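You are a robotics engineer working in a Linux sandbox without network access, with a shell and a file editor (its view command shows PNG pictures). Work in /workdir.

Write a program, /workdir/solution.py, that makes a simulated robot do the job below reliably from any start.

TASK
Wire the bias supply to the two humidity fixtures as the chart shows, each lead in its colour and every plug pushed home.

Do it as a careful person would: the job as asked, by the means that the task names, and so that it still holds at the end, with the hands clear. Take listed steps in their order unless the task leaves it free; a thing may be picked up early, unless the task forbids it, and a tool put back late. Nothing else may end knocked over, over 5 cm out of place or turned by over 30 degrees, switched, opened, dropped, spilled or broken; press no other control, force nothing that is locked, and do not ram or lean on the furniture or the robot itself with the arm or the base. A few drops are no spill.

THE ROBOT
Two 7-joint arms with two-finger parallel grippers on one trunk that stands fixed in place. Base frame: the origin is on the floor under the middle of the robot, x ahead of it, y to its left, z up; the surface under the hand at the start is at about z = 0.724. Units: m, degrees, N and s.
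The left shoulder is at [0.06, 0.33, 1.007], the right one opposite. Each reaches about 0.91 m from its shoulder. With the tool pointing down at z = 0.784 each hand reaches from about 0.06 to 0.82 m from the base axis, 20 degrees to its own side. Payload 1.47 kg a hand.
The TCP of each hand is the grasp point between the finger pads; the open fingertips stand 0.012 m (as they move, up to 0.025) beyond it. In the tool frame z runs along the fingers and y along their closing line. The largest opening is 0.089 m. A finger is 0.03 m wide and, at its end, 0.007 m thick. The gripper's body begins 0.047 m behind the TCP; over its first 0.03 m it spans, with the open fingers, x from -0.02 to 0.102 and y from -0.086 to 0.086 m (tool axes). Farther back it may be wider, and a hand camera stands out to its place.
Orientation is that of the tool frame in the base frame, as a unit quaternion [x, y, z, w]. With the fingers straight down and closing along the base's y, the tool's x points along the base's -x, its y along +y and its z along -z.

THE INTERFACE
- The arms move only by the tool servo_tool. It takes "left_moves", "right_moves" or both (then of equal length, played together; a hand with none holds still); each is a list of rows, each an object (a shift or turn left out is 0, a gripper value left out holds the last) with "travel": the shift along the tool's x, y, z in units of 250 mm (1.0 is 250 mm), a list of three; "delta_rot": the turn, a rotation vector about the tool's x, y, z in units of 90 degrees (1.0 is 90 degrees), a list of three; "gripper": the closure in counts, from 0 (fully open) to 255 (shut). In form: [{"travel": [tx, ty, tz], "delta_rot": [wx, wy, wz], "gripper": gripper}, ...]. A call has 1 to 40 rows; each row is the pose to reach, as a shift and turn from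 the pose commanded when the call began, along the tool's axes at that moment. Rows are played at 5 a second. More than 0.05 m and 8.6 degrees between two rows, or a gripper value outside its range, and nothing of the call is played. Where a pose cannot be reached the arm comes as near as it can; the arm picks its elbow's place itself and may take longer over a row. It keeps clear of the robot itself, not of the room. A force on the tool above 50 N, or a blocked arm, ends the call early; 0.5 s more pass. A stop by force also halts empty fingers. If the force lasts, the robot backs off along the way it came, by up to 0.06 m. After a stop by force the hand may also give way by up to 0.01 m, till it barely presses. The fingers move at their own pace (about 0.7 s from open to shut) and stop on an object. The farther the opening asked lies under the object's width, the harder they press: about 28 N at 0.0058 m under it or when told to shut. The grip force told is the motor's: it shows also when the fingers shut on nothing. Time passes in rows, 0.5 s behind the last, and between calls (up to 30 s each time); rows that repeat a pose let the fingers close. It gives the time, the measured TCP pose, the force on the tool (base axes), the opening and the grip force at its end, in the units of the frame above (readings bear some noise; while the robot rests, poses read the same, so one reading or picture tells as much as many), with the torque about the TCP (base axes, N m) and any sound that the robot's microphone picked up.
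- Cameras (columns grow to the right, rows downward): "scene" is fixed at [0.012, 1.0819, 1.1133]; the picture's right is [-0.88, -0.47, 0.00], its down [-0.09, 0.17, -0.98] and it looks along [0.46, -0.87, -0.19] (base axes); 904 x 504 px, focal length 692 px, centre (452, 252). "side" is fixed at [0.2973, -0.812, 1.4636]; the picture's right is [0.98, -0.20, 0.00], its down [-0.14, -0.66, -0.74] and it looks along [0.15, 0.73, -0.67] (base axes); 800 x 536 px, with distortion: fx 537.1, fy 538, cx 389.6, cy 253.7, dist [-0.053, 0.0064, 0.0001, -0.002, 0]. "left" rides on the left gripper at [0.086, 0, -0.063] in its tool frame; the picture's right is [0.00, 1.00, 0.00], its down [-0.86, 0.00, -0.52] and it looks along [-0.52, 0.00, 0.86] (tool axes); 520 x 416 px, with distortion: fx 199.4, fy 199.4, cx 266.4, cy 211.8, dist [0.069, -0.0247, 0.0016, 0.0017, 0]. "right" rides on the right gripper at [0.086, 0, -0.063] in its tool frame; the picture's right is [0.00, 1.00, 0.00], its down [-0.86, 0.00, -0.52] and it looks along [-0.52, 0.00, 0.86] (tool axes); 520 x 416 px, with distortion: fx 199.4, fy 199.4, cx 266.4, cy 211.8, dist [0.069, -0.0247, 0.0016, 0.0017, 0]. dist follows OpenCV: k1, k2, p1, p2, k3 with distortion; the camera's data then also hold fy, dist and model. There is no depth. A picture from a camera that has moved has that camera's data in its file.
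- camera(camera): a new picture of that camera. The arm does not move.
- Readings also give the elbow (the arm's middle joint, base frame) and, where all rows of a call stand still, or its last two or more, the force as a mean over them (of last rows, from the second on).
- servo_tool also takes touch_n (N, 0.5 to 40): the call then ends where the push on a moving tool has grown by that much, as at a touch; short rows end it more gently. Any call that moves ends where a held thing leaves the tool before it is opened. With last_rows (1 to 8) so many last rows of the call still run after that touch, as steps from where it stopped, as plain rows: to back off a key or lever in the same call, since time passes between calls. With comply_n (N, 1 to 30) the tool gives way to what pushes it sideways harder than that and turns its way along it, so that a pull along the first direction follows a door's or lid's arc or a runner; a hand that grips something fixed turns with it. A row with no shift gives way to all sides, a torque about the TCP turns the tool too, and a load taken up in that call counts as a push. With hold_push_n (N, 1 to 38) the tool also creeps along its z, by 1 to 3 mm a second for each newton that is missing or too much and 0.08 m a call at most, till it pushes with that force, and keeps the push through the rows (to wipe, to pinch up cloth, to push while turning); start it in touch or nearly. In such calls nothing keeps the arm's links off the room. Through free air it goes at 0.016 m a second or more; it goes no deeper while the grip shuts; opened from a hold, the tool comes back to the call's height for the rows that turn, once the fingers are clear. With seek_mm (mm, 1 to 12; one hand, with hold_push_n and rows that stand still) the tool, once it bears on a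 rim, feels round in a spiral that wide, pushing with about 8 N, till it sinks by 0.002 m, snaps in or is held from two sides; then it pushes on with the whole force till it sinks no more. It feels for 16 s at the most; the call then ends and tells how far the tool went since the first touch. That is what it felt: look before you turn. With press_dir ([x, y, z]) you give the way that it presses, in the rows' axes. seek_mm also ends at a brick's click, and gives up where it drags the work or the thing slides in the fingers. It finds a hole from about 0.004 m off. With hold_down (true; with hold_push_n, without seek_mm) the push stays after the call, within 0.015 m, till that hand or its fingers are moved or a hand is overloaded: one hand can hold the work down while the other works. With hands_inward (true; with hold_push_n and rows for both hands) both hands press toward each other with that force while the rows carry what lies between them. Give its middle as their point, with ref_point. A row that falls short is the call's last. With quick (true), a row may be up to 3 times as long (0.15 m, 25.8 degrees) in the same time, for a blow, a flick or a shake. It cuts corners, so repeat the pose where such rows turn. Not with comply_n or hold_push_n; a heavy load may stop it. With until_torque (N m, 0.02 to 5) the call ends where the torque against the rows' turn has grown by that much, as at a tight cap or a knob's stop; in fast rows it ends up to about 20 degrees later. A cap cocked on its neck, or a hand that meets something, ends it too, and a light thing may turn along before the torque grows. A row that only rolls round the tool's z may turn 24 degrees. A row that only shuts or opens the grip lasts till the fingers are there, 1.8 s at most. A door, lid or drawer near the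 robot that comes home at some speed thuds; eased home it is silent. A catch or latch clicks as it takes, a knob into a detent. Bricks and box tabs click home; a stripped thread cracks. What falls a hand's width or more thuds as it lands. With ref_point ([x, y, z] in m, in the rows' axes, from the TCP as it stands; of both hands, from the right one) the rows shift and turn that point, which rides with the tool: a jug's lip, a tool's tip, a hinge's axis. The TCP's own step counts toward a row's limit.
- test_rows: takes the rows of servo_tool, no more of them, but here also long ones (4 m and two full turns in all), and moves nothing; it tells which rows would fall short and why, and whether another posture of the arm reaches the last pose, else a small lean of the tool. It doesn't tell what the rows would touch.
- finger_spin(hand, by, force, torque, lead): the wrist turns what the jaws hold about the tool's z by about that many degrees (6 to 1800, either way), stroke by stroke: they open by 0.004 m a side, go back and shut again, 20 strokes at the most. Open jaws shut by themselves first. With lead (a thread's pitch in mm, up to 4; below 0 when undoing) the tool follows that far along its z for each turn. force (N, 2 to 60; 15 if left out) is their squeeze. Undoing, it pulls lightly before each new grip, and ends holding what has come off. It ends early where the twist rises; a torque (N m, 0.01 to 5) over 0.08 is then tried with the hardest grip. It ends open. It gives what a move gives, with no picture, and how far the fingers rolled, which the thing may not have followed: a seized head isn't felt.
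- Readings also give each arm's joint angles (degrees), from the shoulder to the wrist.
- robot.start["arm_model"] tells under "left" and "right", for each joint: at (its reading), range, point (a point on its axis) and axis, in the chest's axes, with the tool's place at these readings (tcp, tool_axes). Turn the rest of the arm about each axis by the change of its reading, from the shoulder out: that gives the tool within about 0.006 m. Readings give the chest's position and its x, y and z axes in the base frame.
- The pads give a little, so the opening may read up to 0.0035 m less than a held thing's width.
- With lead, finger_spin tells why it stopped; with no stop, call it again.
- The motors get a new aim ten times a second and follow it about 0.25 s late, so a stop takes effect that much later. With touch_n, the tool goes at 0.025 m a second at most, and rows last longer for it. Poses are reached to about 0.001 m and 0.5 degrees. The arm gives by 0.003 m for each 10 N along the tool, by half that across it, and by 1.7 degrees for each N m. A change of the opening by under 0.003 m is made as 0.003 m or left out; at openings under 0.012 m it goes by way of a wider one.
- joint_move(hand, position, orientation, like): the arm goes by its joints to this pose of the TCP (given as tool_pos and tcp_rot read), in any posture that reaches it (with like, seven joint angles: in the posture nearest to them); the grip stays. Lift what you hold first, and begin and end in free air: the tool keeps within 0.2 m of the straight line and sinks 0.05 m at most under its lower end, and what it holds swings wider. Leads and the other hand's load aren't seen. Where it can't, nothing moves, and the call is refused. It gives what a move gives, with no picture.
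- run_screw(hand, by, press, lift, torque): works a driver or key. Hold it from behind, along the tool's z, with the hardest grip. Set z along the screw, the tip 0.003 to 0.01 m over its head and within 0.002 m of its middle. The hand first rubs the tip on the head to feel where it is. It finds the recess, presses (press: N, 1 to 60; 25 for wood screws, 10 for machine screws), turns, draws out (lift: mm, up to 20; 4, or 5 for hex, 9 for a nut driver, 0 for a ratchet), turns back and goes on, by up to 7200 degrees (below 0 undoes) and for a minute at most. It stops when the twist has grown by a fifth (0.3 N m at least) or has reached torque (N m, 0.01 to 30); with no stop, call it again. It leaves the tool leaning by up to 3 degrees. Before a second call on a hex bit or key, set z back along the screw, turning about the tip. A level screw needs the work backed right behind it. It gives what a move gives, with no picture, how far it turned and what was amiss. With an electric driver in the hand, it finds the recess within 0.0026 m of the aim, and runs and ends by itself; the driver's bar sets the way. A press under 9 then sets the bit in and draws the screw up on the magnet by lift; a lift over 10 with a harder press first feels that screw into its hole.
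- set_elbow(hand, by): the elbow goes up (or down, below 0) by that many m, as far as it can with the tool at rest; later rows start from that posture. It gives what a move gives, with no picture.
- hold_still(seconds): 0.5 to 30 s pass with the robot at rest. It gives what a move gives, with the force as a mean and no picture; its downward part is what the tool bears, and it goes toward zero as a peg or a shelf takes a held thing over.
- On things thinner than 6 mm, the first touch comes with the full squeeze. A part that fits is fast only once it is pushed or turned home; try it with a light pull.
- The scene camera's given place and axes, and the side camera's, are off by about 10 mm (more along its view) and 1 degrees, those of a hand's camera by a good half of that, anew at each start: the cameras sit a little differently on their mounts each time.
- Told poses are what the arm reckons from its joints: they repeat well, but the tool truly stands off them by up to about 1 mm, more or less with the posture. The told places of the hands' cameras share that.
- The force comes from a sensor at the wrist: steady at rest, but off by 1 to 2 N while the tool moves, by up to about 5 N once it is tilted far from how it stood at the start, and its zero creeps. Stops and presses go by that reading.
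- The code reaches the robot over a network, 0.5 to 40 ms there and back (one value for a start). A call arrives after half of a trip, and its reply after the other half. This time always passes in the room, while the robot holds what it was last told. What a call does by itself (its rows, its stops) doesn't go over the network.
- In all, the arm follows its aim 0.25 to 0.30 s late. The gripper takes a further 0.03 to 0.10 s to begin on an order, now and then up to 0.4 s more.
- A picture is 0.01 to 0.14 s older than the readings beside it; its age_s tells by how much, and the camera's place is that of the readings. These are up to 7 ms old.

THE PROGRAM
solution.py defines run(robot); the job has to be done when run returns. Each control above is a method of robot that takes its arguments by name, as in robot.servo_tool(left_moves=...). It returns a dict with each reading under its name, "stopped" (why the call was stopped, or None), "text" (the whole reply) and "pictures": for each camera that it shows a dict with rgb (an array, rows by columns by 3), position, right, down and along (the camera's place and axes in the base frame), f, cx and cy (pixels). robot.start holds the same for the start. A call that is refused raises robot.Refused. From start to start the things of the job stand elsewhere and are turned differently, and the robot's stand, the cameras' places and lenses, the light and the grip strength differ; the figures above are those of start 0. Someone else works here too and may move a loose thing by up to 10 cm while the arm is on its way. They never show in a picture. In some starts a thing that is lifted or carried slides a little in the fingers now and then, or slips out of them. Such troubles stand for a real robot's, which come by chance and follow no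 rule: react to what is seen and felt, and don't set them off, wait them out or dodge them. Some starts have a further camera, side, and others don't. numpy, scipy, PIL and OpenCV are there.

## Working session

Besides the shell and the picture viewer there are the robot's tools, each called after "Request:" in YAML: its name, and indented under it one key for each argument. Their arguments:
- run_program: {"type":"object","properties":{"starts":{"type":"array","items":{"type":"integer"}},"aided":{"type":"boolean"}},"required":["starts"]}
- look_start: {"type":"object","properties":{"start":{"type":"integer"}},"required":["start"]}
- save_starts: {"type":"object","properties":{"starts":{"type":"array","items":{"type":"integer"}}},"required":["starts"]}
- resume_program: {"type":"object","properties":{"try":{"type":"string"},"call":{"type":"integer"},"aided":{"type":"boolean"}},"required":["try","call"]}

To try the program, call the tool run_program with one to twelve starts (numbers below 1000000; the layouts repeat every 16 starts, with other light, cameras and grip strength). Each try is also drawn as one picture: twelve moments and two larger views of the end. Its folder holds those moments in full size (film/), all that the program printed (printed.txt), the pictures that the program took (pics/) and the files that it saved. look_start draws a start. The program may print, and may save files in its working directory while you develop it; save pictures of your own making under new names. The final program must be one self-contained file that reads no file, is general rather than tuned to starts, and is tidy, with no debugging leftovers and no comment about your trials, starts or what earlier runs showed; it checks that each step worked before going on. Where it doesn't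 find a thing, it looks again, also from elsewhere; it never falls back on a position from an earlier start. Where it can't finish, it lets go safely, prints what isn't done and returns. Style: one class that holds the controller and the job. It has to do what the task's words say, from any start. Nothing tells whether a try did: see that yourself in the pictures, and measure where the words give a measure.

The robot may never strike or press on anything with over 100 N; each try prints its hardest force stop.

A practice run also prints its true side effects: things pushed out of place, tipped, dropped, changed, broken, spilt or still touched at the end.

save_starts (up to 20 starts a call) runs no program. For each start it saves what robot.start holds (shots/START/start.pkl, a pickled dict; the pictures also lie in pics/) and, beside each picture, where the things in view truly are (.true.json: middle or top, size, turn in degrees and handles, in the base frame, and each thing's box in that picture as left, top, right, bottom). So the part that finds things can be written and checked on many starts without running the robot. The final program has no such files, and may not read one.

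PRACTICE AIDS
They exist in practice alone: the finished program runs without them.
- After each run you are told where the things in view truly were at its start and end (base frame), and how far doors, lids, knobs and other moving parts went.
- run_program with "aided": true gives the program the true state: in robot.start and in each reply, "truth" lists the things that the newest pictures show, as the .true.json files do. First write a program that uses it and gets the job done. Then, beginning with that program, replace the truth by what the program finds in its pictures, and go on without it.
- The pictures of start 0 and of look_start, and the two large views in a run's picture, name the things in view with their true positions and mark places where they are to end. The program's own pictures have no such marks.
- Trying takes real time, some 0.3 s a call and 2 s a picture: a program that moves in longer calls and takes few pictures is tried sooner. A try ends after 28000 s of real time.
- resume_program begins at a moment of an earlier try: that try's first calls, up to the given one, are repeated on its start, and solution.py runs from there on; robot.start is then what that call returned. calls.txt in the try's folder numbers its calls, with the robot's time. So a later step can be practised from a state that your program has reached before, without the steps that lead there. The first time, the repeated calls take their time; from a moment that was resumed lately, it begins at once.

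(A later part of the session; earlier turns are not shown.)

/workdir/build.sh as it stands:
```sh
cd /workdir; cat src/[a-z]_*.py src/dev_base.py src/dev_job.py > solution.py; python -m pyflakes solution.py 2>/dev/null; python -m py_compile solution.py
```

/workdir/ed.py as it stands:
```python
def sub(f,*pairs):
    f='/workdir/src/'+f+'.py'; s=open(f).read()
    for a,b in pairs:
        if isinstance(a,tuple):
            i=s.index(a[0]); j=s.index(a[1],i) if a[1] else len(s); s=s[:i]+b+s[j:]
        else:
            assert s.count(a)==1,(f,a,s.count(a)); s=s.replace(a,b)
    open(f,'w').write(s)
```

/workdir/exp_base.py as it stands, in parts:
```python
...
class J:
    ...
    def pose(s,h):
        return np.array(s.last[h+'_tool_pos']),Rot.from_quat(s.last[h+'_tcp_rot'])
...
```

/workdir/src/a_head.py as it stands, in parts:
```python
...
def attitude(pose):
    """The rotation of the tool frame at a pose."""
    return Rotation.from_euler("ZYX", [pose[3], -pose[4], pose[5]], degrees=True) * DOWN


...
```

Request:
run_program:
  starts: [1024,2049]

```text
start 1024: the program ran to its end; ended at 320 s after 59 calls; force stops 0; side effects: none; picture: runs/024_start1024/film.png
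truly, at the start (base frame, m): red test lead middle [0.512, 0.209, 0.716]; red banana plug middle [0.586, 0.306, 0.72], turned -51.0 degrees; red banana plug middle [0.621, 0.262, 0.72], turned -51.0 degrees; black test lead middle [0.489, 0.106, 0.717]; black banana plug middle [0.618, 0.098, 0.72], turned -99.0 degrees; black banana plug middle [0.597, 0.046, 0.72], turned -106.0 degrees; yellow test lead middle [0.469, 0.144, 0.718]; yellow banana plug middle [0.582, 0.188, 0.72], turned -74.0 degrees; yellow banana plug middle [0.593, 0.15, 0.72], turned -79.0 degrees; blue test lead middle [0.515, -0.031, 0.716]; blue banana plug middle [0.63, 0.009, 0.72], turned -85.0 degrees; blue banana plug middle [0.635, -0.047, 0.72], turned -85.0 degrees; yellow test lead middle [0.593, -0.377, 0.716]; yellow banana plug middle [0.692, -0.308, 0.72], turned -69.0 degrees; yellow banana plug middle [0.712, -0.361, 0.72], turned -69.0 degrees; blue test lead middle [0.507, -0.265, 0.716]
truly, at the end (base frame, m): red test lead middle [0.512, 0.209, 0.716]; red banana plug middle [0.586, 0.306, 0.72], turned -51.0 degrees; red banana plug middle [0.621, 0.262, 0.72], turned -51.0 degrees; black test lead middle [0.489, 0.106, 0.717]; black banana plug middle [0.618, 0.098, 0.72], turned -99.0 degrees; black banana plug middle [0.597, 0.046, 0.72], turned -106.0 degrees; yellow test lead middle [0.469, 0.144, 0.718]; yellow banana plug middle [0.582, 0.188, 0.72], turned -74.0 degrees; yellow banana plug middle [0.593, 0.15, 0.72], turned -79.0 degrees; blue test lead middle [0.515, -0.031, 0.716]; blue banana plug middle [0.63, 0.009, 0.72], turned -85.0 degrees; blue banana plug middle [0.635, -0.047, 0.72], turned -85.0 degrees; yellow test lead middle [0.593,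 -0.377, 0.716]; yellow banana plug middle [0.692, -0.308, 0.72], turned -69.0 degrees; yellow banana plug middle [0.712, -0.361, 0.72], turned -69.0 degrees; blue test lead middle [0.507, -0.265, 0.716]
0 ['refused', 'ok'] 8.0 [-120.   50.  108.  124.  -47.   81. -128.]
1 ['ok'] 16.8 [-119.   50.  108.  124.  -47.   81. -127.]
2 ['ok'] 25.4 [-120.   50.  109.  124.  -47.   81. -127.]
3 ['ok'] 34.0 [-120.   50.  109.  124.  -47.   81. -128.]
4 ['ok'] 42.7 [-120.   49.  109.  124.  -47.   81. -128.]
5 ['ok'] 51.4 [-120.   50.  109.  124.  -47.   81. -127.]
6 ['ok'] 60.0 [-120.   50.  109.  124.  -47.   81. -127.]
7 ['ok'] 68.6 [-120.   49.  109.  124.  -47.   81. -128.]
8 ['ok'] 77.3 [-120.   50.  109.  124.  -47.   81. -128.]
9 ['ok'] 85.9 [-120.   50.  109.  124.  -47.   80. -128.]
10 ['ok'] 94.7 [-120.   50.  109.  124.  -47.   81. -127.]
11 ['ok'] 103.3 [-120.   50.  109.  124.  -47.   81. -127.]
left ['ok', 'ok', 'ok', 'ok', 'ok', 'ok', 'ok', 'ok', 'ok', 'ok', 'ok', 'ok', 'ok', 'ok', 'ok', 'ok']
right ['ok', 'ok', 'ok', 'ok', 'ok', 'ok', 'ok', 'ok', 'ok', 'ok', 'ok', 'ok', 'ok', 'ok', 'ok', 'ok']

start 2049: the program ran to its end; ended at 326 s after 58 calls; force stops 0; side effects: none; picture: runs/024_start2049/film.png
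truly, at the start (base frame, m): red test lead middle [0.388, 0.206, 0.726]; red banana plug middle [0.465, 0.3, 0.73], turned -52.0 degrees; red banana plug middle [0.498, 0.255, 0.73], turned -53.0 degrees; black test lead middle [0.429, -0.008, 0.726]; black banana plug middle [0.522, 0.067, 0.73], turned -76.0 degrees; black banana plug middle [0.557, 0.022, 0.73], turned -61.0 degrees; yellow test lead middle [0.316, 0.108, 0.726]; yellow banana plug middle [0.43, 0.157, 0.73], turned -73.0 degrees; yellow banana plug middle [0.438, 0.109, 0.73], turned -81.0 degrees; blue test lead middle [0.418, -0.05, 0.728]; blue banana plug middle [0.539, -0.042, 0.73], turned -96.0 degrees; blue banana plug middle [0.53, -0.089, 0.73], turned -98.0 degrees; yellow test lead middle [0.405, -0.395, 0.726]; yellow banana plug middle [0.507, -0.331, 0.73], turned -72.0 degrees; yellow banana plug middle [0.525, -0.385, 0.73], turned -72.0 degrees; blue test lead middle [0.42, -0.244, 0.726]
truly, at the end (base frame, m): red test lead middle [0.388, 0.206, 0.726]; red banana plug middle [0.465, 0.3, 0.73], turned -52.0 degrees; red banana plug middle [0.498, 0.255, 0.73], turned -53.0 degrees; black test lead middle [0.429, -0.008, 0.726]; black banana plug middle [0.522, 0.067, 0.73], turned -76.0 degrees; black banana plug middle [0.557, 0.022, 0.73], turned -61.0 degrees; yellow test lead middle [0.316, 0.108, 0.726]; yellow banana plug middle [0.43, 0.157, 0.73], turned -73.0 degrees; yellow banana plug middle [0.438, 0.109, 0.73], turned -81.0 degrees; blue test lead middle [0.418, -0.05, 0.728]; blue banana plug middle [0.539, -0.042, 0.73], turned -96.0 degrees; blue banana plug middle [0.53, -0.089, 0.73], turned -98.0 degrees; yellow test lead middle [0.405, -0.395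, 0.726]; yellow banana plug middle [0.507, -0.331, 0.73], turned -72.0 degrees; yellow banana plug middle [0.525, -0.385, 0.73], turned -72.0 degrees; blue test lead middle [0.42, -0.244, 0.726]
0 ['ok'] 8.0 [-120.   50.  109.  124.  -47.   81. -128.]
1 ['ok'] 16.5 [-120.   49.  108.  124.  -47.   81. -127.]
2 ['ok'] 25.5 [-120.   50.  109.  124.  -47.   81. -127.]
3 ['ok'] 34.5 [-120.   50.  109.  124.  -48.   81. -127.]
4 ['ok'] 43.1 [-120.   49.  109.  124.  -47.   81. -127.]
5 ['ok'] 51.7 [-120.   50.  109.  124.  -47.   81. -127.]
6 ['ok'] 60.7 [-120.   49.  109.  124.  -47.   80. -128.]
7 ['ok'] 69.2 [-120.   50.  109.  124.  -47.   81. -127.]
8 ['ok'] 78.1 [-120.   50.  109.  124.  -47.   81. -128.]
9 ['ok'] 86.7 [-120.   50.  109.  124.  -47.   81. -127.]
10 ['ok'] 95.5 [-120.   50.  108.  124.  -47.   81. -128.]
11 ['ok'] 104.0 [-120.   50.  108.  124.  -47.   81. -127.]
left ['ok', 'ok', 'ok', 'ok', 'ok', 'ok', 'ok', 'ok', 'ok', 'ok', 'ok', 'ok', 'ok', 'ok', 'ok', 'ok']
right ['ok', 'ok', 'ok', 'ok', 'ok', 'ok', 'ok', 'ok', 'ok', 'ok', 'ok', 'ok', 'ok', 'ok', 'ok', 'ok']
```

```bash
cd /workdir && cp final_v23.py solution.py; cat runs/024_start*/printed.txt
```

```text
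0 ['refused', 'ok'] 8.0 [-120.   50.  108.  124.  -47.   81. -128.]
1 ['ok'] 16.8 [-119.   50.  108.  124.  -47.   81. -127.]
2 ['ok'] 25.4 [-120.   50.  109.  124.  -47.   81. -127.]
3 ['ok'] 34.0 [-120.   50.  109.  124.  -47.   81. -128.]
4 ['ok'] 42.7 [-120.   49.  109.  124.  -47.   81. -128.]
5 ['ok'] 51.4 [-120.   50.  109.  124.  -47.   81. -127.]
6 ['ok'] 60.0 [-120.   50.  109.  124.  -47.   81. -127.]
7 ['ok'] 68.6 [-120.   49.  109.  124.  -47.   81. -128.]
8 ['ok'] 77.3 [-120.   50.  109.  124.  -47.   81. -128.]
9 ['ok'] 85.9 [-120.   50.  109.  124.  -47.   80. -128.]
10 ['ok'] 94.7 [-120.   50.  109.  124.  -47.   81. -127.]
11 ['ok'] 103.3 [-120.   50.  109.  124.  -47.   81. -127.]
left ['ok', 'ok', 'ok', 'ok', 'ok', 'ok', 'ok', 'ok', 'ok', 'ok', 'ok', 'ok', 'ok', 'ok', 'ok', 'ok']
right ['ok', 'ok', 'ok', 'ok', 'ok', 'ok', 'ok', 'ok', 'ok', 'ok', 'ok', 'ok', 'ok', 'ok', 'ok', 'ok']
0 ['ok'] 8.0 [-120.   50.  109.  124.  -47.   81. -128.]
1 ['ok'] 16.5 [-120.   49.  108.  124.  -47.   81. -127.]
2 ['ok'] 25.5 [-120.   50.  109.  124.  -47.   81. -127.]
3 ['ok'] 34.5 [-120.   50.  109.  124.  -48.   81. -127.]
4 ['ok'] 43.1 [-120.   49.  109.  124.  -47.   81. -127.]
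5 ['ok'] 51.7 [-120.   50.  109.  124.  -47.   81. -127.]
6 ['ok'] 60.7 [-120.   49.  109.  124.  -47.   80. -128.]
7 ['ok'] 69.2 [-120.   50.  109.  124.  -47.   81. -127.]
8 ['ok'] 78.1 [-120.   50.  109.  124.  -47.   81. -128.]
9 ['ok'] 86.7 [-120.   50.  109.  124.  -47.   81. -127.]
10 ['ok'] 95.5 [-120.   50.  108.  124.  -47.   81. -128.]
11 ['ok'] 104.0 [-120.   50.  108.  124.  -47.   81. -127.]
left ['ok', 'ok', 'ok', 'ok', 'ok', 'ok', 'ok', 'ok', 'ok', 'ok', 'ok', 'ok', 'ok', 'ok', 'ok', 'ok']
right ['ok', 'ok', 'ok', 'ok', 'ok', 'ok', 'ok', 'ok', 'ok', 'ok', 'ok', 'ok', 'ok', 'ok', 'ok', 'ok']
```

```bash
cd /workdir && python - <<'EOF'
from ed import sub
sub('b_motion', ('''    @staticmethod
    def rest_pose(hand, sense):''', '''    def swing(self, hand, pose, like, tries=5):
        """Takes an arm by its joints to a base pose; the search for a way can fail by chance."""
        try:
            self.reply = self.robot.joint_move(hand=hand, position=pose[:3].tolist(),
                                               orientation=attitude(pose).as_quat().tolist(),
                                               like=like.tolist())
        except self.robot.Refused:
            if tries == 1:
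                raise
            self.swing(hand, pose, like, tries - 1)

    @staticmethod
    def rest_pose(hand, sense):'''),
('''        like[0] -= side * bearing
        self.reply = self.robot.joint_move(hand=hand, position=pose[:3].tolist(),
                                           orientation=attitude(pose).as_quat().tolist(),
                                           like=like.tolist())
''', '''        like[0] -= side * bearing
        self.swing(hand, pose, like)
'''))
EOF
grep -n "def swing\|self.swing\|swing" src/*.py | head; sh build.sh; timeout 500 python mock.py 0.2 014_100 2>&1 | tail -3; cat sm.py | head -50; cat lg.sh
```

```text
src/b_motion.py:70:    def swing(self, hand, pose, like, tries=5):
src/b_motion.py:79:            self.swing(hand, pose, like, tries - 1)
src/b_motion.py:96:        self.swing(hand, pose, like)
Not done: the red plug for jack 7.
Not done: the red plug for jack B3.
014_100 11
import os,sys,re,glob
for a in sys.argv[1:]:
  for d in sorted(glob.glob('runs/'+(a.replace('_','_start') if '_' in a else a+'_*'))):
    print('==',d[5:]); out=[];cur='';pulls=0;plain=0;grip=0;outs=0
    for l in open(d+'/log.txt'):
        w=l.split()
        m=re.search(r'gap 1[12]\.\d/(\d+)',l)
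        if m: grip=int(m[1])
        if 'OUT' in l: outs+=1
        if l.startswith('CONNECT'): cur=w[1][0:3]+w[1][w[1].index('>'):]+' '; odd=False; n=0
        elif l.startswith('SEEN'):
            m=re.search(r'>(\w+) at \[(.*)\.0, (.*)\.0\] (\S+) crowd (\d+) cord (\d+)',l); cur+=f"S{w[1]}:{m[1]}({m[2]},{m[3]},{m[4]})c{m[5]} "
        elif l.startswith('PULL'):
            cur+='nopull ' if 'None' in l else 'pull '; pulls+='None' not in l; n+=1; odd|='None' in l or n>2
        elif l.startswith('PICK'):
            if 'None' in l: cur+='PICKFAIL '; odd=True
        elif l.startswith('PUSH'):
            cur+=w[1]+' '; odd|=w[1]!='home'
        elif l.startswith('RESULT'):
            if odd or w[2]!='True' or os.environ.get('ALL'): print(cur+w[2])
        elif l.startswith('  #'):
            m=re.search(r'q \[[^]]*\] (.*)',l)
            if m:
                t=m[1].replace('snap','').replace('OUT','').strip()
                if t and 'changed by as much' not in t: cur+=f'<{w[0]} {t[:110]}> '; odd=True
        elif not l.startswith(('  found','adjust','INFO')):
            if l.startswith('END'): print(l.strip()[:20],w[-1],'pulls',pulls,'grip',grip,'outs',outs)
            elif l.startswith(('CHECK','Trace','  File','    ')) or 'Error' in l: print(l.rstrip())
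            else: cur+=l.strip()+' '; odd=True
# lg.sh run_start pattern lines
grep -A$3 -m1 "$2" /workdir/runs/$(echo $1 | sed 's/_/_start/')/log.txt | sed -e 's/ q \[[^]]*\]//' -e 's/\.0\b//g' -e 's/err \[\([^ ]* [^ ]* [^ ]*\) [^]]*\]/e[\1]/' -e 's/stopped in row.*hand): the //' -e 's/ t[0-9.]* / /' | cut -c1-${4:-170}
```

```bash
cd /workdir && cat src/e_handle.py
```

```text
    # ------------------------------------------------------------------ taking a plug

    def crowding(self, top, clutter, xy, yaw, along=(-14, 14), across=20):
        """The mm² of clutter where the fingers would go down at a spot."""
        spots = 0.001 * grid(range(along[0], along[1] + 1), range(-across, across + 1))
        return self.sample(top, clutter, place(spots, xy, yaw)).sum()

    @staticmethod
    def hand_fits(xy, yaw):
        """Whether the lowered hand and its camera stay clear of the instruments."""
        corners = place(HAND_OUTLINE, xy, yaw)
        return corners[:, 0].max() < -0.003 or np.abs(corners[:, 1]).min() > 0.35

    def lower_on(self, hand, pose, height):
        """Lowers the open fingers to a height over a pose; tells whether they got about there."""
        if not self.travel(hand, pose + 0.05 * UP, OPEN_GAP):
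            return False
        if not self.move(hand, pose + height * UP, touch_n=4):
            self.move(hand, self.arms[hand].aim + 0.0005 * UP)
        return self.measured(hand)[2] < pose[2] + 0.0065

    def grip(self, hand, gap):
        aim = self.arms[hand].aim.copy()
        self.move(hand, aim, aim, gap=gap, loaded=True)
        return self.gap(hand)

    def holds_plug(self, hand):
        return 0.0095 < self.gap(hand) < 0.016

    def pick(self, hand, plug, lean, crowded):
        """Grips a plug on the bench, above any cords beside it; gives the hand's pose, or None."""
        grasp = grasp_at(plug.xy, plug.yaw, lean)
        grasp[3] = self.within_reach(hand, grasp)[3]
        if not self.lower_on(hand, grasp, 0.004 if crowded else 0.0015):
            return None
        self.grip(hand, 0.0)
        if not self.holds_plug(hand) or crowded and self.gap(hand) > 0.0138:
            self.grip(hand, OPEN_GAP)
            return None
        grasp[2] = self.measured(hand)[2]
        return grasp

    def arch(self, hand, plug, start, goal):
        """The way of a held plug to above a goal, high enough to lift its cord off the bench."""
        mate = plug.mate
        poses = np.linspace(start, goal, 5)
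        apart = np.linalg.norm(poses[:, :2] - mate.xy + PIN_TIP * heading(mate.yaw), axis=1)
        rise = np.sqrt(np.maximum(TETHER ** 2 - apart ** 2, 0))
        poses[:, 2] = np.maximum(CARRY_Z, rise + 0.06 * mate.home)
        return [self.within_reach(hand, pose) for pose in poses]

    def others(self, plug):
        """The loose plugs of the other leads."""
        return [other for other in self.plugs
                if not other.home and other is not plug and other is not plug.mate]

    def free_spot(self, plug, spread):
        """A place for a plug in front of the wiring, about `spread` to its own side of its mate."""
        wish = plug.mate.xy[1] + spread * np.sign(plug.mate.jack - plug.jack)
        spots = grid((-0.21,), np.arange(-0.36, 0.4, 0.01))
        cost = np.abs(spots[:, 1] - wish)
        for other in self.others(plug):
            cost += 0.03 * (cdist(spots, lane(other)).min(1) < 0.02)
            cost += 0.06 * (np.linalg.norm(spots - other.xy, axis=1) < 0.04)
        return spots[cost.argmin()]

    def put_down(self, hand, plug, pose):
        """Lays a held plug down at a pose, or notes where it left the fingers."""
        arm = self.arms[hand]
        if self.gap(hand) > 0.002:
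            height = max(arm.aim[2], CARRY_Z) if arm.aim[0] > pose[0] + 0.05 else arm.aim[2]
            self.move(hand, *(end + (height - end[2]) * UP for end in (arm.aim, pose)), touch_n=8)
            self.move(hand, pose + 0.003 * UP, touch_n=5)
        self.grip(hand, OPEN_GAP)
        plug.xy, plug.yaw = arm.aim[:2].copy(), wrap(arm.aim[3])

    def put_aside(self, hand, plug, grasp):
        """Lays a held plug down in the open, pointing at the panels as far as the arm allows."""
        pose = pose_at(self.free_spot(plug, 0.11), grasp[2], pitch=grasp[4])
        self.put_down(hand, plug, self.within_reach(hand, pose))

    # ------------------------------------------------------------------ plugging in

    def nudge(self, hand, idle):
        """Pushes some 10 N harder along x, giving way sideways; `idle` is the force in free air."""
        force = self.force(hand) - idle
        goal = self.arms[hand].aim + GIVE * np.clip(MOST_PUSH + force[0], 1, 12)
        goal[1:3] += 0.0004 * force[1:]
        self.move(hand, goal, step=0.006, loaded=True)

    def bottom_out(self, hand, line, idle, load):
        """Presses a plug to its shoulder with a load, along x through a pose, and lets it go."""
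        for _ in range(7):
            if idle[0] - self.force(hand)[0] > load or self.reply["stopped"]:
                break
            self.nudge(hand, idle)
        self.move(hand, line + (self.measured(hand)[0] - line[0] + 0.0005) * AHEAD, loaded=True)
        self.grip(hand, OPEN_GAP)

    def push(self, hand, mouth):
        """Pushes the held plug along x from the pose that has its tip at the jack's mouth.

        Gives "home" (it snapped in and is let go), "missed" (the tip met the rim) or "stuck".
        """
        idle, depth, outcome = self.force(hand), -1.0, "stuck"
        self.move(hand, mouth + 0.012 * AHEAD, step=0.006, loaded=True)
        for nudges in range(9):
            if self.heard("snap"):
                self.bottom_out(hand, mouth, idle, FIRM_PUSH)
                return "home"
            before, depth = depth, self.measured(hand)[0] - mouth[0]
            load = idle[0] - self.force(hand)[0]
            if depth < 0.003 and load > 14 or nudges == 0 and load > 19:
                outcome = "missed"
                break
            jammed = depth < before + 0.0006 and load > (22 if depth < 0.007 else MOST_PUSH - 4)
            slipped = depth > PIN_LENGTH + 0.002 or not self.holds_plug(hand)
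            if jammed or slipped or nudges == 8 or self.reply["stopped"]:
                break
            self.nudge(hand, idle)
        self.move(hand, mouth + depth * AHEAD, mouth - 0.01 * AHEAD, step=0.01)
        return outcome

    def insert(self, hand, plug, grasp):
        """Pushes a plug home from above its jack; `grasp` is the hold on it at bench level.

        A plug that misses is likely tilted in the fingers, or else the arm stands a little off.
        """
        jack = np.r_[self.arms[hand].jacks[plug.jack, :2], JACK_Z]
        overhang = PIN_TIP + np.linalg.norm(plug.xy - grasp[:2])
        for aside, up, tilt in INSERT_TRIES:
            tip = (overhang, -0.001 * aside * SIDE[hand], PLUG_Z - grasp[2] - 0.001 * up)
            tip = Rotation.from_euler("y", -tilt, degrees=True).apply(tip)
            mouth = np.r_[jack - tip, 0, grasp[4] + tilt, 0]
            before = mouth - 0.01 * AHEAD
            if (self.arms[hand].aim[2] > CLEAR_Z
                    and not self.move(hand, before + 0.008 * UP, **self.pace(plug))):
                return False
            if not self.holds_plug(hand) or not self.move(hand, before):
                return False
            outcome = self.push(hand, mouth)
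            if outcome == "home":
                plug.home, plug.xy, plug.yaw = True, jack[:2] - [PIN_TIP - PIN_LENGTH, 0], 0.0
            if outcome != "missed":
                break
        return plug.home

    @staticmethod
    def pace(plug):
        """Options for carrying a plug: a lead that may be caught is carried by feel."""
        return {"step": 0.025, "touch_n": 5} if plug.wary else {"step": 0.025}

    def connect(self, hand, plug, grasp, back_out):
        """Carries a gripped plug to its jack and pushes it home, or else lays it down again.

        An arm that can't get to the jack with this hold lays the plug out for a new one.
        """
        direct = self.jack_margin(hand, self.arms[hand].sense, grasp[4], plug) > -3
        goal = (-0.046, JACK_Y[plug.jack]) if direct else self.free_spot(plug, 0.11)
        start = grasp + pose_at(-back_out * heading(grasp[3]), 0.008)
        way = self.arch(hand, plug, start, pose_at(goal, 0, pitch=grasp[4]))
        if not self.move(hand, start, *way, **self.pace(plug)) and self.reply["stopped"]:
            plug.wary, plug.failures = True, plug.failures + 1
            self.put_down(hand, plug, grasp)
        elif not direct or not self.insert(hand, plug, grasp):
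            self.put_aside(hand, plug, grasp)

    def grip_at_jack(self, plug, back=0.0):
        """Closes a hand on a wired plug; gives the hand, and the hold as at bench level or None."""
        hand, lean = self.hand_for(plug)
        plug.xy = self.arms[hand].jacks[plug.jack, :2] - [PIN_TIP - PIN_LENGTH, 0]
        grasp = grasp_at(plug.xy, 0.0, lean) + 0.002 * UP - back * AHEAD
        if self.lower_on(hand, grasp + (JACK_Z - PLUG_Z) * UP, 0.0):
            self.grip(hand, 0.0)
        if self.holds_plug(hand):
            return hand, grasp
        self.grip(hand, OPEN_GAP)
        return hand, None

    def press_home(self, plug):
        """Feels for a plug at its jack and presses it in again; notes if it isn't there."""
        hand, grasp = self.grip_at_jack(plug, 0.01)
        plug.home = grasp is not None
        if plug.home:
            self.bottom_out(hand, self.arms[hand].aim, self.force(hand), FIRM_PUSH + 8)
```

Request:
run_program:
  starts: [4099,13324,14349,15374,16399,20012,20029,20046,20063,30000,30026,30004]

```text
start 4099: the program ran to its end; ended at 1202 s after 666 calls; force stops 0; side effects: none; picture: runs/025_start4099/film.png
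truly, at the start (base frame, m): red test lead middle [0.389, 0.303, 0.717]; red banana plug middle [0.498, 0.355, 0.72], turned -78.0 degrees; red banana plug middle [0.51, 0.3, 0.72], turned -78.0 degrees; black test lead middle [0.322, 0.011, 0.718]; black banana plug middle [0.431, 0.085, 0.72], turned -68.0 degrees; black banana plug middle [0.441, 0.03, 0.72], turned -69.0 degrees; yellow test lead middle [0.279, 0.117, 0.717]; yellow banana plug middle [0.387, 0.178, 0.72], turned -73.0 degrees; yellow banana plug middle [0.403, 0.125, 0.72], turned -73.0 degrees; blue test lead middle [0.339, -0.055, 0.718]; blue banana plug middle [0.447, -0.018, 0.72], turned -84.0 degrees; blue banana plug middle [0.465, -0.069, 0.72], turned -84.0 degrees; yellow test lead middle [0.321, -0.294, 0.717]; yellow banana plug middle [0.441, -0.301, 0.72], turned -106.0 degrees; yellow banana plug middle [0.426, -0.355, 0.72], turned -106.0 degrees; blue test lead middle [0.428, -0.283, 0.718]
truly, at the end (base frame, m): red test lead middle [0.439, 0.133, 0.734]; red banana plug middle [0.534, 0.243, 0.756], turned -84.0 degrees; red banana plug middle [0.552, 0.051, 0.756], turned -85.0 degrees; black test lead middle [0.439, 0.088, 0.741]; black banana plug middle [0.538, 0.207, 0.757], turned 88.0 degrees; black banana plug middle [0.556, 0.015, 0.757], turned -85.0 degrees; yellow test lead middle [0.46, 0.027, 0.736]; yellow banana plug middle [0.54, 0.171, 0.756], turned -84.0 degrees; yellow banana plug middle [0.566, -0.092, 0.756], turned -85.0 degrees; blue test lead middle [0.466, -0.005, 0.736]; blue banana plug middle [0.544, 0.135, 0.756], turned -84.0 degrees; blue banana plug middle [0.569, -0.128, 0.756], turned -85.0 degrees; yellow test lead middle [0.481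, -0.161, 0.737]; yellow banana plug middle [0.559, -0.021, 0.756], turned -84.0 degrees; yellow banana plug middle [0.584, -0.285, 0.756], turned -85.0 degrees; blue test lead middle [0.48, -0.197, 0.741]

start 13324: the program ran to its end; ended at 867 s after 535 calls; force stops 0; side effects: none; picture: runs/025_start13324/film.png
truly, at the start (base frame, m): red test lead middle [0.44, 0.354, 0.725]; red banana plug middle [0.56, 0.336, 0.728], turned -112.0 degrees; red banana plug middle [0.539, 0.284, 0.728], turned -112.0 degrees; black test lead middle [0.383, 0.066, 0.726]; black banana plug middle [0.507, 0.093, 0.728], turned -90.0 degrees; black banana plug middle [0.507, 0.036, 0.728], turned -93.0 degrees; yellow test lead middle [0.396, 0.126, 0.725]; yellow banana plug middle [0.493, 0.204, 0.728], turned -64.0 degrees; yellow banana plug middle [0.517, 0.154, 0.728], turned -67.0 degrees; blue test lead middle [0.426, -0.079, 0.725]; blue banana plug middle [0.528, -0.012, 0.728], turned -70.0 degrees; blue banana plug middle [0.546, -0.065, 0.728], turned -70.0 degrees; yellow test lead middle [0.478, -0.384, 0.726]; yellow banana plug middle [0.578, -0.316, 0.728], turned -67.0 degrees; yellow banana plug middle [0.598, -0.368, 0.728], turned -72.0 degrees; blue test lead middle [0.468, -0.257, 0.725]
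truly, at the end (base frame, m): red test lead middle [0.491, 0.122, 0.744]; red banana plug middle [0.582, 0.235, 0.764], turned -82.0 degrees; red banana plug middle [0.61, 0.044, 0.764], turned -82.0 degrees; black test lead middle [0.509, 0.057, 0.741]; black banana plug middle [0.587, 0.199, 0.764], turned -81.0 degrees; black banana plug middle [0.615, 0.009, 0.764], turned -81.0 degrees; yellow test lead middle [0.521, 0.02, 0.744]; yellow banana plug middle [0.592, 0.164, 0.764], turned -81.0 degrees; yellow banana plug middle [0.631, -0.098, 0.764], turned -82.0 degrees; blue test lead middle [0.527, -0.017, 0.744]; blue banana plug middle [0.598, 0.128, 0.764], turned -81.0 degrees; blue banana plug middle [0.637, -0.134, 0.764], turned -82.0 degrees; yellow test lead middle [0.555, -0.171, 0.761]; yellow banana plug middle [0.621, -0.027, 0.764], turned 99.0 degrees; yellow banana plug middle [0.66, -0.289, 0.764], turned 36.0 degrees; blue test lead middle [0.546, -0.208, 0.744]

start 14349: the program ran to its end; ended at 2218 s after 1231 calls; force stops 0; side effects: none; picture: runs/025_start14349/film.png
truly, at the start (base frame, m): red test lead middle [0.376, 0.27, 0.721]; red banana plug middle [0.476, 0.34, 0.724], turned -69.0 degrees; red banana plug middle [0.496, 0.287, 0.724], turned -69.0 degrees; black test lead middle [0.386, -0.011, 0.721]; black banana plug middle [0.487, 0.066, 0.724], turned -65.0 degrees; black banana plug middle [0.51, 0.015, 0.724], turned -65.0 degrees; yellow test lead middle [0.439, 0.095, 0.721]; yellow banana plug middle [0.538, 0.17, 0.724], turned -66.0 degrees; yellow banana plug middle [0.56, 0.119, 0.724], turned -66.0 degrees; blue test lead middle [0.434, -0.107, 0.721]; blue banana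 plug middle [0.525, -0.026, 0.724], turned -62.0 degrees; blue banana plug middle [0.551, -0.076, 0.724], turned -59.0 degrees; yellow test lead middle [0.503, -0.439, 0.721]; yellow banana plug middle [0.569, -0.338, 0.724], turned -47.0 degrees; yellow banana plug middle [0.608, -0.379, 0.724], turned -47.0 degrees; blue test lead middle [0.5, -0.331, 0.721]
truly, at the end (base frame, m): red test lead middle [0.493, 0.114, 0.74]; red banana plug middle [0.574, 0.235, 0.76], turned -77.0 degrees; red banana plug middle [0.618, 0.048, 0.76], turned -77.0 degrees; black test lead middle [0.494, 0.08, 0.737]; black banana plug middle [0.582, 0.2, 0.76], turned -77.0 degrees; black banana plug middle [0.626, 0.013, 0.76], turned -77.0 degrees; yellow test lead middle [0.526, 0.016, 0.748]; yellow banana plug middle [0.59, 0.165, 0.76], turned -77.0 degrees; yellow banana plug middle [0.651, -0.092, 0.76], turned -78.0 degrees; blue test lead middle [0.578, -0.042, 0.754]; blue banana plug middle [0.659, -0.128, 0.76], turned -77.0 degrees; blue banana plug middle [0.598, 0.13, 0.76], turned 103.0 degrees; yellow test lead middle [0.627, -0.17, 0.76]; yellow banana plug middle [0.635, -0.023, 0.76], turned 105.0 degrees; yellow banana plug middle [0.695, -0.28, 0.76], turned 103.0 degrees; blue test lead middle [0.577, -0.21, 0.736]
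Not done: the blue plug for jack 6.

start 15374: the program ran to its end; ended at 777 s after 460 calls; force stops 0; side effects: none; picture: runs/025_start15374/film.png
truly, at the start (base frame, m): red test lead middle [0.474, 0.348, 0.713]; red banana plug middle [0.589, 0.387, 0.717], turned -85.0 degrees; red banana plug middle [0.594, 0.331, 0.717], turned -85.0 degrees; black test lead middle [0.383, 0.138, 0.713]; black banana plug middle [0.509, 0.121, 0.717], turned -110.0 degrees; black banana plug middle [0.49, 0.069, 0.717], turned -110.0 degrees; yellow test lead middle [0.416, 0.211, 0.713]; yellow banana plug middle [0.537, 0.237, 0.717], turned -91.0 degrees; yellow banana plug middle [0.536, 0.181, 0.717], turned -91.0 degrees; blue test lead middle [0.403, 0.009, 0.713]; blue banana plug middle [0.523, 0.027, 0.717], turned -95.0 degrees; blue banana plug middle [0.518, -0.029, 0.717], turned -95.0 degrees; yellow test lead middle [0.318, -0.349, 0.713]; yellow banana plug middle [0.416, -0.28, 0.717], turned -68.0 degrees; yellow banana plug middle [0.437, -0.332, 0.717], turned -68.0 degrees; blue test lead middle [0.326, -0.169, 0.713]
truly, at the end (base frame, m): red test lead middle [0.477, 0.163, 0.733]; red banana plug middle [0.588, 0.254, 0.753], turned -93.0 degrees; red banana plug middle [0.579, 0.062, 0.753], turned -93.0 degrees; black test lead middle [0.47, 0.126, 0.729]; black banana plug middle [0.587, 0.218, 0.753], turned -93.0 degrees; black banana plug middle [0.577, 0.026, 0.753], turned -93.0 degrees; yellow test lead middle [0.483, 0.054, 0.732]; yellow banana plug middle [0.585, 0.182, 0.753], turned -93.0 degrees; yellow banana plug middle [0.572, -0.082, 0.753], turned -93.0 degrees; blue test lead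 middle [0.486, 0.018, 0.732]; blue banana plug middle [0.583, 0.146, 0.753], turned -93.0 degrees; blue banana plug middle [0.57, -0.118, 0.753], turned -93.0 degrees; yellow test lead middle [0.478, -0.138, 0.734]; yellow banana plug middle [0.575, -0.01, 0.753], turned -93.0 degrees; yellow banana plug middle [0.562, -0.275, 0.753], turned -93.0 degrees; blue test lead middle [0.469, -0.174, 0.731]

start 16399: the program ran to its end; ended at 928 s after 524 calls; force stops 0; side effects: none; picture: runs/025_start16399/film.png
truly, at the start (base frame, m): red test lead middle [0.349, 0.084, 0.716]; red banana plug middle [0.467, 0.11, 0.72], turned -91.0 degrees; red banana plug middle [0.466, 0.053, 0.72], turned -91.0 degrees; black test lead middle [0.438, -0.042, 0.716]; black banana plug middle [0.564, -0.027, 0.72], turned -96.0 degrees; black banana plug middle [0.558, -0.083, 0.72], turned -96.0 degrees; yellow test lead middle [0.464, 0.037, 0.716]; yellow banana plug middle [0.573, 0.095, 0.72], turned -75.0 degrees; yellow banana plug middle [0.588, 0.041, 0.72], turned -75.0 degrees; blue test lead middle [0.426, -0.131, 0.716]; blue banana plug middle [0.547, -0.128, 0.72], turned -102.0 degrees; blue banana plug middle [0.536, -0.183, 0.72], turned -102.0 degrees; yellow test lead middle [0.395, -0.478, 0.716]; yellow banana plug middle [0.507, -0.436, 0.72], turned -83.0 degrees; yellow banana plug middle [0.515, -0.491, 0.72], turned -83.0 degrees; blue test lead middle [0.402, -0.361, 0.716]
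truly, at the end (base frame, m): red test lead middle [0.533, 0.001, 0.737]; red banana plug middle [0.645, 0.1, 0.756], turned -94.0 degrees; red banana plug middle [0.63, -0.093, 0.756], turned -95.0 degrees; black test lead middle [0.523, -0.024, 0.731]; black banana plug middle [0.642, 0.064, 0.756], turned -94.0 degrees; black banana plug middle [0.628, -0.129, 0.756], turned -95.0 degrees; yellow test lead middle [0.535, -0.097, 0.735]; yellow banana plug middle [0.64, 0.028, 0.756], turned -94.0 degrees; yellow banana plug middle [0.619, -0.236, 0.756], turned -95.0 degrees; blue test lead middle [0.536, -0.133, 0.735]; blue banana plug middle [0.637, -0.008, 0.756], turned -94.0 degrees; blue banana plug middle [0.616, -0.272, 0.756], turned -95.0 degrees; yellow test lead middle [0.525, -0.291, 0.739]; yellow banana plug middle [0.625, -0.165, 0.756], turned -89.0 degrees; yellow banana plug middle [0.604, -0.429, 0.756], turned -94.0 degrees; blue test lead middle [0.512, -0.325, 0.734]

start 20012: the program ran to its end; ended at 775 s after 463 calls; force stops 0; side effects: none; picture: runs/025_start20012/film.png
truly, at the start (base frame, m): red test lead middle [0.44, 0.354, 0.725]; red banana plug middle [0.56, 0.336, 0.729], turned -112.0 degrees; red banana plug middle [0.539, 0.284, 0.729], turned -112.0 degrees; black test lead middle [0.383, 0.066, 0.727]; black banana plug middle [0.507, 0.093, 0.729], turned -90.0 degrees; black banana plug middle [0.507, 0.036, 0.729], turned -93.0 degrees; yellow test lead middle [0.396, 0.126, 0.725]; yellow banana plug middle [0.493, 0.204, 0.729], turned -64.0 degrees; yellow banana plug middle [0.517, 0.154, 0.729], turned -67.0 degrees; blue test lead middle [0.426, -0.079, 0.725]; blue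 banana plug middle [0.528, -0.012, 0.729], turned -70.0 degrees; blue banana plug middle [0.546, -0.065, 0.729], turned -70.0 degrees; yellow test lead middle [0.478, -0.384, 0.726]; yellow banana plug middle [0.578, -0.316, 0.729], turned -67.0 degrees; yellow banana plug middle [0.598, -0.368, 0.729], turned -72.0 degrees; blue test lead middle [0.468, -0.257, 0.725]
truly, at the end (base frame, m): red test lead middle [0.49, 0.123, 0.746]; red banana plug middle [0.582, 0.235, 0.765], turned -82.0 degrees; red banana plug middle [0.61, 0.044, 0.765], turned -82.0 degrees; black test lead middle [0.49, 0.086, 0.741]; black banana plug middle [0.587, 0.199, 0.765], turned -81.0 degrees; black banana plug middle [0.615, 0.009, 0.765], turned -82.0 degrees; yellow test lead middle [0.518, 0.023, 0.746]; yellow banana plug middle [0.592, 0.164, 0.765], turned -81.0 degrees; yellow banana plug middle [0.631, -0.098, 0.765], turned -64.0 degrees; blue test lead middle [0.527, -0.016, 0.745]; blue banana plug middle [0.598, 0.128, 0.765], turned -81.0 degrees; blue banana plug middle [0.637, -0.134, 0.765], turned -82.0 degrees; yellow test lead middle [0.555, -0.171, 0.761]; yellow banana plug middle [0.621, -0.027, 0.765], turned 99.0 degrees; yellow banana plug middle [0.66, -0.289, 0.765], turned -21.0 degrees; blue test lead middle [0.546, -0.208, 0.745]

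start 20029: the program ran to its end; ended at 917 s after 480 calls; force stops 0; side effects: none; picture: runs/025_start20029/film.png
truly, at the start (base frame, m): red test lead middle [0.376, 0.27, 0.715]; red banana plug middle [0.476, 0.34, 0.719], turned -69.0 degrees; red banana plug middle [0.496, 0.287, 0.719], turned -69.0 degrees; black test lead middle [0.386, -0.011, 0.715]; black banana plug middle [0.487, 0.066, 0.719], turned -65.0 degrees; black banana plug middle [0.51, 0.015, 0.719], turned -65.0 degrees; yellow test lead middle [0.439, 0.095, 0.715]; yellow banana plug middle [0.538, 0.17, 0.719], turned -66.0 degrees; yellow banana plug middle [0.56, 0.119, 0.719], turned -66.0 degrees; blue test lead middle [0.434, -0.107, 0.715]; blue banana plug middle [0.525, -0.026, 0.719], turned -62.0 degrees; blue banana plug middle [0.551, -0.076, 0.719], turned -59.0 degrees; yellow test lead middle [0.503, -0.439, 0.715]; yellow banana plug middle [0.569, -0.338, 0.719], turned -47.0 degrees; yellow banana plug middle [0.608, -0.379, 0.719], turned -47.0 degrees; blue test lead middle [0.5, -0.331, 0.715]
truly, at the end (base frame, m): red test lead middle [0.493, 0.114, 0.735]; red banana plug middle [0.574, 0.235, 0.755], turned -77.0 degrees; red banana plug middle [0.618, 0.048, 0.754], turned -77.0 degrees; black test lead middle [0.494, 0.082, 0.731]; black banana plug middle [0.582, 0.2, 0.755], turned -77.0 degrees; black banana plug middle [0.626, 0.013, 0.755], turned -77.0 degrees; yellow test lead middle [0.527, 0.014, 0.738]; yellow banana plug middle [0.59, 0.165, 0.755], turned -77.0 degrees; yellow banana plug middle [0.651, -0.093, 0.755], turned -77.0 degrees; blue test lead middle [0.572, -0.037, 0.75]; blue banana plug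 middle [0.599, 0.13, 0.755], turned 104.0 degrees; blue banana plug middle [0.659, -0.128, 0.754], turned 103.0 degrees; yellow test lead middle [0.576, -0.173, 0.738]; yellow banana plug middle [0.635, -0.023, 0.754], turned -77.0 degrees; yellow banana plug middle [0.695, -0.28, 0.755], turned -77.0 degrees; blue test lead middle [0.577, -0.209, 0.731]

start 20046: the program ran to its end; ended at 764 s after 448 calls; force stops 0; side effects: none; picture: runs/025_start20046/film.png
truly, at the start (base frame, m): red test lead middle [0.474, 0.348, 0.718]; red banana plug middle [0.589, 0.387, 0.721], turned -85.0 degrees; red banana plug middle [0.594, 0.331, 0.721], turned -85.0 degrees; black test lead middle [0.383, 0.138, 0.718]; black banana plug middle [0.509, 0.121, 0.721], turned -110.0 degrees; black banana plug middle [0.49, 0.069, 0.721], turned -110.0 degrees; yellow test lead middle [0.416, 0.211, 0.718]; yellow banana plug middle [0.537, 0.237, 0.721], turned -91.0 degrees; yellow banana plug middle [0.536, 0.181, 0.721], turned -91.0 degrees; blue test lead middle [0.403, 0.009, 0.718]; blue banana plug middle [0.523, 0.027, 0.721], turned -95.0 degrees; blue banana plug middle [0.518, -0.029, 0.721], turned -95.0 degrees; yellow test lead middle [0.318, -0.349, 0.718]; yellow banana plug middle [0.416, -0.28, 0.721], turned -68.0 degrees; yellow banana plug middle [0.437, -0.332, 0.721], turned -68.0 degrees; blue test lead middle [0.326, -0.169, 0.718]
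truly, at the end (base frame, m): red test lead middle [0.477, 0.163, 0.738]; red banana plug middle [0.588, 0.254, 0.757], turned -93.0 degrees; red banana plug middle [0.579, 0.062, 0.757], turned -93.0 degrees; black test lead middle [0.47, 0.127, 0.733]; black banana plug middle [0.587, 0.218, 0.757], turned -93.0 degrees; black banana plug middle [0.577, 0.026, 0.757], turned -93.0 degrees; yellow test lead middle [0.483, 0.054, 0.737]; yellow banana plug middle [0.585, 0.182, 0.757], turned -93.0 degrees; yellow banana plug middle [0.572, -0.082, 0.757], turned -93.0 degrees; blue test lead middle [0.485, 0.019, 0.737]; blue banana plug middle [0.583, 0.146, 0.757], turned -93.0 degrees; blue banana plug middle [0.57, -0.118, 0.757], turned -93.0 degrees; yellow test lead middle [0.478, -0.139, 0.74]; yellow banana plug middle [0.575, -0.01, 0.757], turned -93.0 degrees; yellow banana plug middle [0.562, -0.275, 0.757], turned -93.0 degrees; blue test lead middle [0.467, -0.173, 0.736]

start 20063: the program ran to its end; ended at 801 s after 458 calls; force stops 0; side effects: none; picture: runs/025_start20063/film.png
truly, at the start (base frame, m): red test lead middle [0.349, 0.084, 0.715]; red banana plug middle [0.467, 0.11, 0.719], turned -91.0 degrees; red banana plug middle [0.466, 0.053, 0.719], turned -91.0 degrees; black test lead middle [0.438, -0.042, 0.715]; black banana plug middle [0.564, -0.027, 0.719], turned -96.0 degrees; black banana plug middle [0.558, -0.083, 0.719], turned -96.0 degrees; yellow test lead middle [0.464, 0.037, 0.715]; yellow banana plug middle [0.573, 0.095, 0.719], turned -75.0 degrees; yellow banana plug middle [0.588, 0.041, 0.719], turned -75.0 degrees; blue test lead middle [0.426, -0.131, 0.715]; blue banana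 plug middle [0.547, -0.128, 0.719], turned -102.0 degrees; blue banana plug middle [0.536, -0.183, 0.719], turned -102.0 degrees; yellow test lead middle [0.395, -0.478, 0.715]; yellow banana plug middle [0.507, -0.436, 0.719], turned -83.0 degrees; yellow banana plug middle [0.515, -0.491, 0.719], turned -83.0 degrees; blue test lead middle [0.402, -0.361, 0.715]
truly, at the end (base frame, m): red test lead middle [0.531, 0.008, 0.736]; red banana plug middle [0.645, 0.1, 0.755], turned -94.0 degrees; red banana plug middle [0.63, -0.093, 0.755], turned -95.0 degrees; black test lead middle [0.523, -0.026, 0.731]; black banana plug middle [0.642, 0.064, 0.755], turned -94.0 degrees; black banana plug middle [0.627, -0.129, 0.755], turned -95.0 degrees; yellow test lead middle [0.535, -0.095, 0.735]; yellow banana plug middle [0.64, 0.028, 0.755], turned -94.0 degrees; yellow banana plug middle [0.619, -0.236, 0.755], turned -95.0 degrees; blue test lead middle [0.536, -0.132, 0.735]; blue banana plug middle [0.637, -0.008, 0.755], turned -94.0 degrees; blue banana plug middle [0.616, -0.272, 0.755], turned -95.0 degrees; yellow test lead middle [0.523, -0.291, 0.739]; yellow banana plug middle [0.625, -0.164, 0.755], turned -94.0 degrees; yellow banana plug middle [0.604, -0.429, 0.755], turned -95.0 degrees; blue test lead middle [0.512, -0.325, 0.733]

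start 30000: the program ran to its end; ended at 807 s after 465 calls; force stops 0; side effects: none; picture: runs/025_start30000/film.png
truly, at the start (base frame, m): red test lead middle [0.512, 0.209, 0.718]; red banana plug middle [0.586, 0.306, 0.721], turned -51.0 degrees; red banana plug middle [0.621, 0.262, 0.721], turned -51.0 degrees; black test lead middle [0.489, 0.106, 0.719]; black banana plug middle [0.618, 0.098, 0.721], turned -99.0 degrees; black banana plug middle [0.597, 0.046, 0.721], turned -106.0 degrees; yellow test lead middle [0.469, 0.144, 0.72]; yellow banana plug middle [0.582, 0.188, 0.722], turned -74.0 degrees; yellow banana plug middle [0.593, 0.15, 0.721], turned -79.0 degrees; blue test lead middle [0.515, -0.031, 0.718]; blue banana plug middle [0.63, 0.009, 0.721], turned -85.0 degrees; blue banana plug middle [0.635, -0.047, 0.721], turned -85.0 degrees; yellow test lead middle [0.593, -0.377, 0.718]; yellow banana plug middle [0.692, -0.308, 0.721], turned -69.0 degrees; yellow banana plug middle [0.712, -0.361, 0.721], turned -69.0 degrees; blue test lead middle [0.507, -0.265, 0.718]
truly, at the end (base frame, m): red test lead middle [0.584, 0.137, 0.739]; red banana plug middle [0.677, 0.248, 0.758], turned -82.0 degrees; red banana plug middle [0.703, 0.057, 0.757], turned -82.0 degrees; black test lead middle [0.583, 0.105, 0.733]; black banana plug middle [0.682, 0.212, 0.757], turned -82.0 degrees; black banana plug middle [0.708, 0.021, 0.757], turned -82.0 degrees; yellow test lead middle [0.61, 0.036, 0.739]; yellow banana plug middle [0.722, -0.086, 0.757], turned 98.0 degrees; yellow banana plug middle [0.687, 0.176, 0.757], turned 98.0 degrees; blue test lead middle [0.619, -0.003, 0.738]; blue banana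 plug middle [0.692, 0.141, 0.757], turned -82.0 degrees; blue banana plug middle [0.727, -0.122, 0.757], turned -82.0 degrees; yellow test lead middle [0.64, -0.16, 0.742]; yellow banana plug middle [0.713, -0.015, 0.757], turned -83.0 degrees; yellow banana plug middle [0.748, -0.277, 0.757], turned -82.0 degrees; blue test lead middle [0.636, -0.194, 0.737]

start 30026: the program ran to its end; ended at 760 s after 457 calls; force stops 0; side effects: none; picture: runs/025_start30026/film.png
truly, at the start (base frame, m): red test lead middle [0.394, 0.204, 0.732]; red banana plug middle [0.507, 0.247, 0.736], turned -83.0 degrees; red banana plug middle [0.515, 0.191, 0.736], turned -83.0 degrees; black test lead middle [0.42, 0.012, 0.732]; black banana plug middle [0.547, 0.007, 0.736], turned -103.0 degrees; black banana plug middle [0.532, -0.047, 0.736], turned -105.0 degrees; yellow test lead middle [0.41, 0.099, 0.732]; yellow banana plug middle [0.53, 0.134, 0.736], turned -82.0 degrees; yellow banana plug middle [0.53, 0.078, 0.736], turned -91.0 degrees; blue test lead middle [0.346, -0.087, 0.732]; blue banana plug middle [0.467, -0.082, 0.736], turned -101.0 degrees; blue banana plug middle [0.456, -0.137, 0.736], turned -101.0 degrees; yellow test lead middle [0.286, -0.41, 0.732]; yellow banana plug middle [0.401, -0.401, 0.736], turned -99.0 degrees; yellow banana plug middle [0.402, -0.455, 0.736], turned -101.0 degrees; blue test lead middle [0.335, -0.34, 0.732]
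truly, at the end (base frame, m): red test lead middle [0.49, 0.06, 0.751]; red banana plug middle [0.61, 0.138, 0.772], turned -99.0 degrees; red banana plug middle [0.579, -0.053, 0.772], turned -99.0 degrees; black test lead middle [0.477, 0.025, 0.748]; black banana plug middle [0.604, 0.102, 0.772], turned -99.0 degrees; black banana plug middle [0.573, -0.088, 0.772], turned -99.0 degrees; yellow test lead middle [0.495, -0.051, 0.763]; yellow banana plug middle [0.556, -0.195, 0.772], turned -99.0 degrees; yellow banana plug middle [0.598, 0.067, 0.772], turned -99.0 degrees; blue test lead middle [0.481, -0.083, 0.753]; blue banana plug middle [0.592, 0.031, 0.772], turned -99.0 degrees; blue banana plug middle [0.55, -0.23, 0.772], turned -99.0 degrees; yellow test lead middle [0.456, -0.24, 0.755]; yellow banana plug middle [0.567, -0.124, 0.772], turned -99.0 degrees; yellow banana plug middle [0.525, -0.385, 0.772], turned -99.0 degrees; blue test lead middle [0.441, -0.275, 0.75]

start 30004: the program ran to its end; ended at 1142 s after 604 calls; force stops 0; side effects: none; picture: runs/025_start30004/film.png
truly, at the start (base frame, m): red test lead middle [0.346, 0.328, 0.73]; red banana plug middle [0.467, 0.317, 0.734], turned -109.0 degrees; red banana plug middle [0.448, 0.264, 0.734], turned -109.0 degrees; black test lead middle [0.397, 0.03, 0.73]; black banana plug middle [0.502, 0.1, 0.734], turned -69.0 degrees; black banana plug middle [0.522, 0.048, 0.734], turned -69.0 degrees; yellow test lead middle [0.354, 0.174, 0.73]; yellow banana plug middle [0.476, 0.197, 0.734], turned -92.0 degrees; yellow banana plug middle [0.474, 0.141, 0.734], turned -93.0 degrees; blue test lead middle [0.458, -0.045, 0.73]; blue banana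 plug middle [0.569, 0.006, 0.734], turned -79.0 degrees; blue banana plug middle [0.579, -0.049, 0.734], turned -79.0 degrees; yellow test lead middle [0.419, -0.385, 0.73]; yellow banana plug middle [0.511, -0.306, 0.734], turned -62.0 degrees; yellow banana plug middle [0.535, -0.357, 0.734], turned -58.0 degrees; blue test lead middle [0.51, -0.362, 0.731]
truly, at the end (base frame, m): red test lead middle [0.509, 0.144, 0.752]; red banana plug middle [0.603, 0.246, 0.77], turned -83.0 degrees; red banana plug middle [0.626, 0.054, 0.77], turned -82.0 degrees; black test lead middle [0.507, 0.1, 0.747]; black banana plug middle [0.607, 0.21, 0.77], turned -83.0 degrees; black banana plug middle [0.631, 0.019, 0.77], turned -83.0 degrees; yellow test lead middle [0.536, 0.034, 0.749]; yellow banana plug middle [0.612, 0.174, 0.77], turned -83.0 degrees; yellow banana plug middle [0.644, -0.089, 0.77], turned -64.0 degrees; blue test lead middle [0.542, -0.004, 0.748]; blue banana plug middle [0.616, 0.139, 0.77], turned -83.0 degrees; blue banana plug middle [0.649, -0.124, 0.77], turned -83.0 degrees; yellow test lead middle [0.565, -0.168, 0.751]; yellow banana plug middle [0.635, -0.017, 0.77], turned -83.0 degrees; yellow banana plug middle [0.668, -0.28, 0.77], turned -83.0 degrees; blue test lead middle [0.562, -0.207, 0.757]
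```

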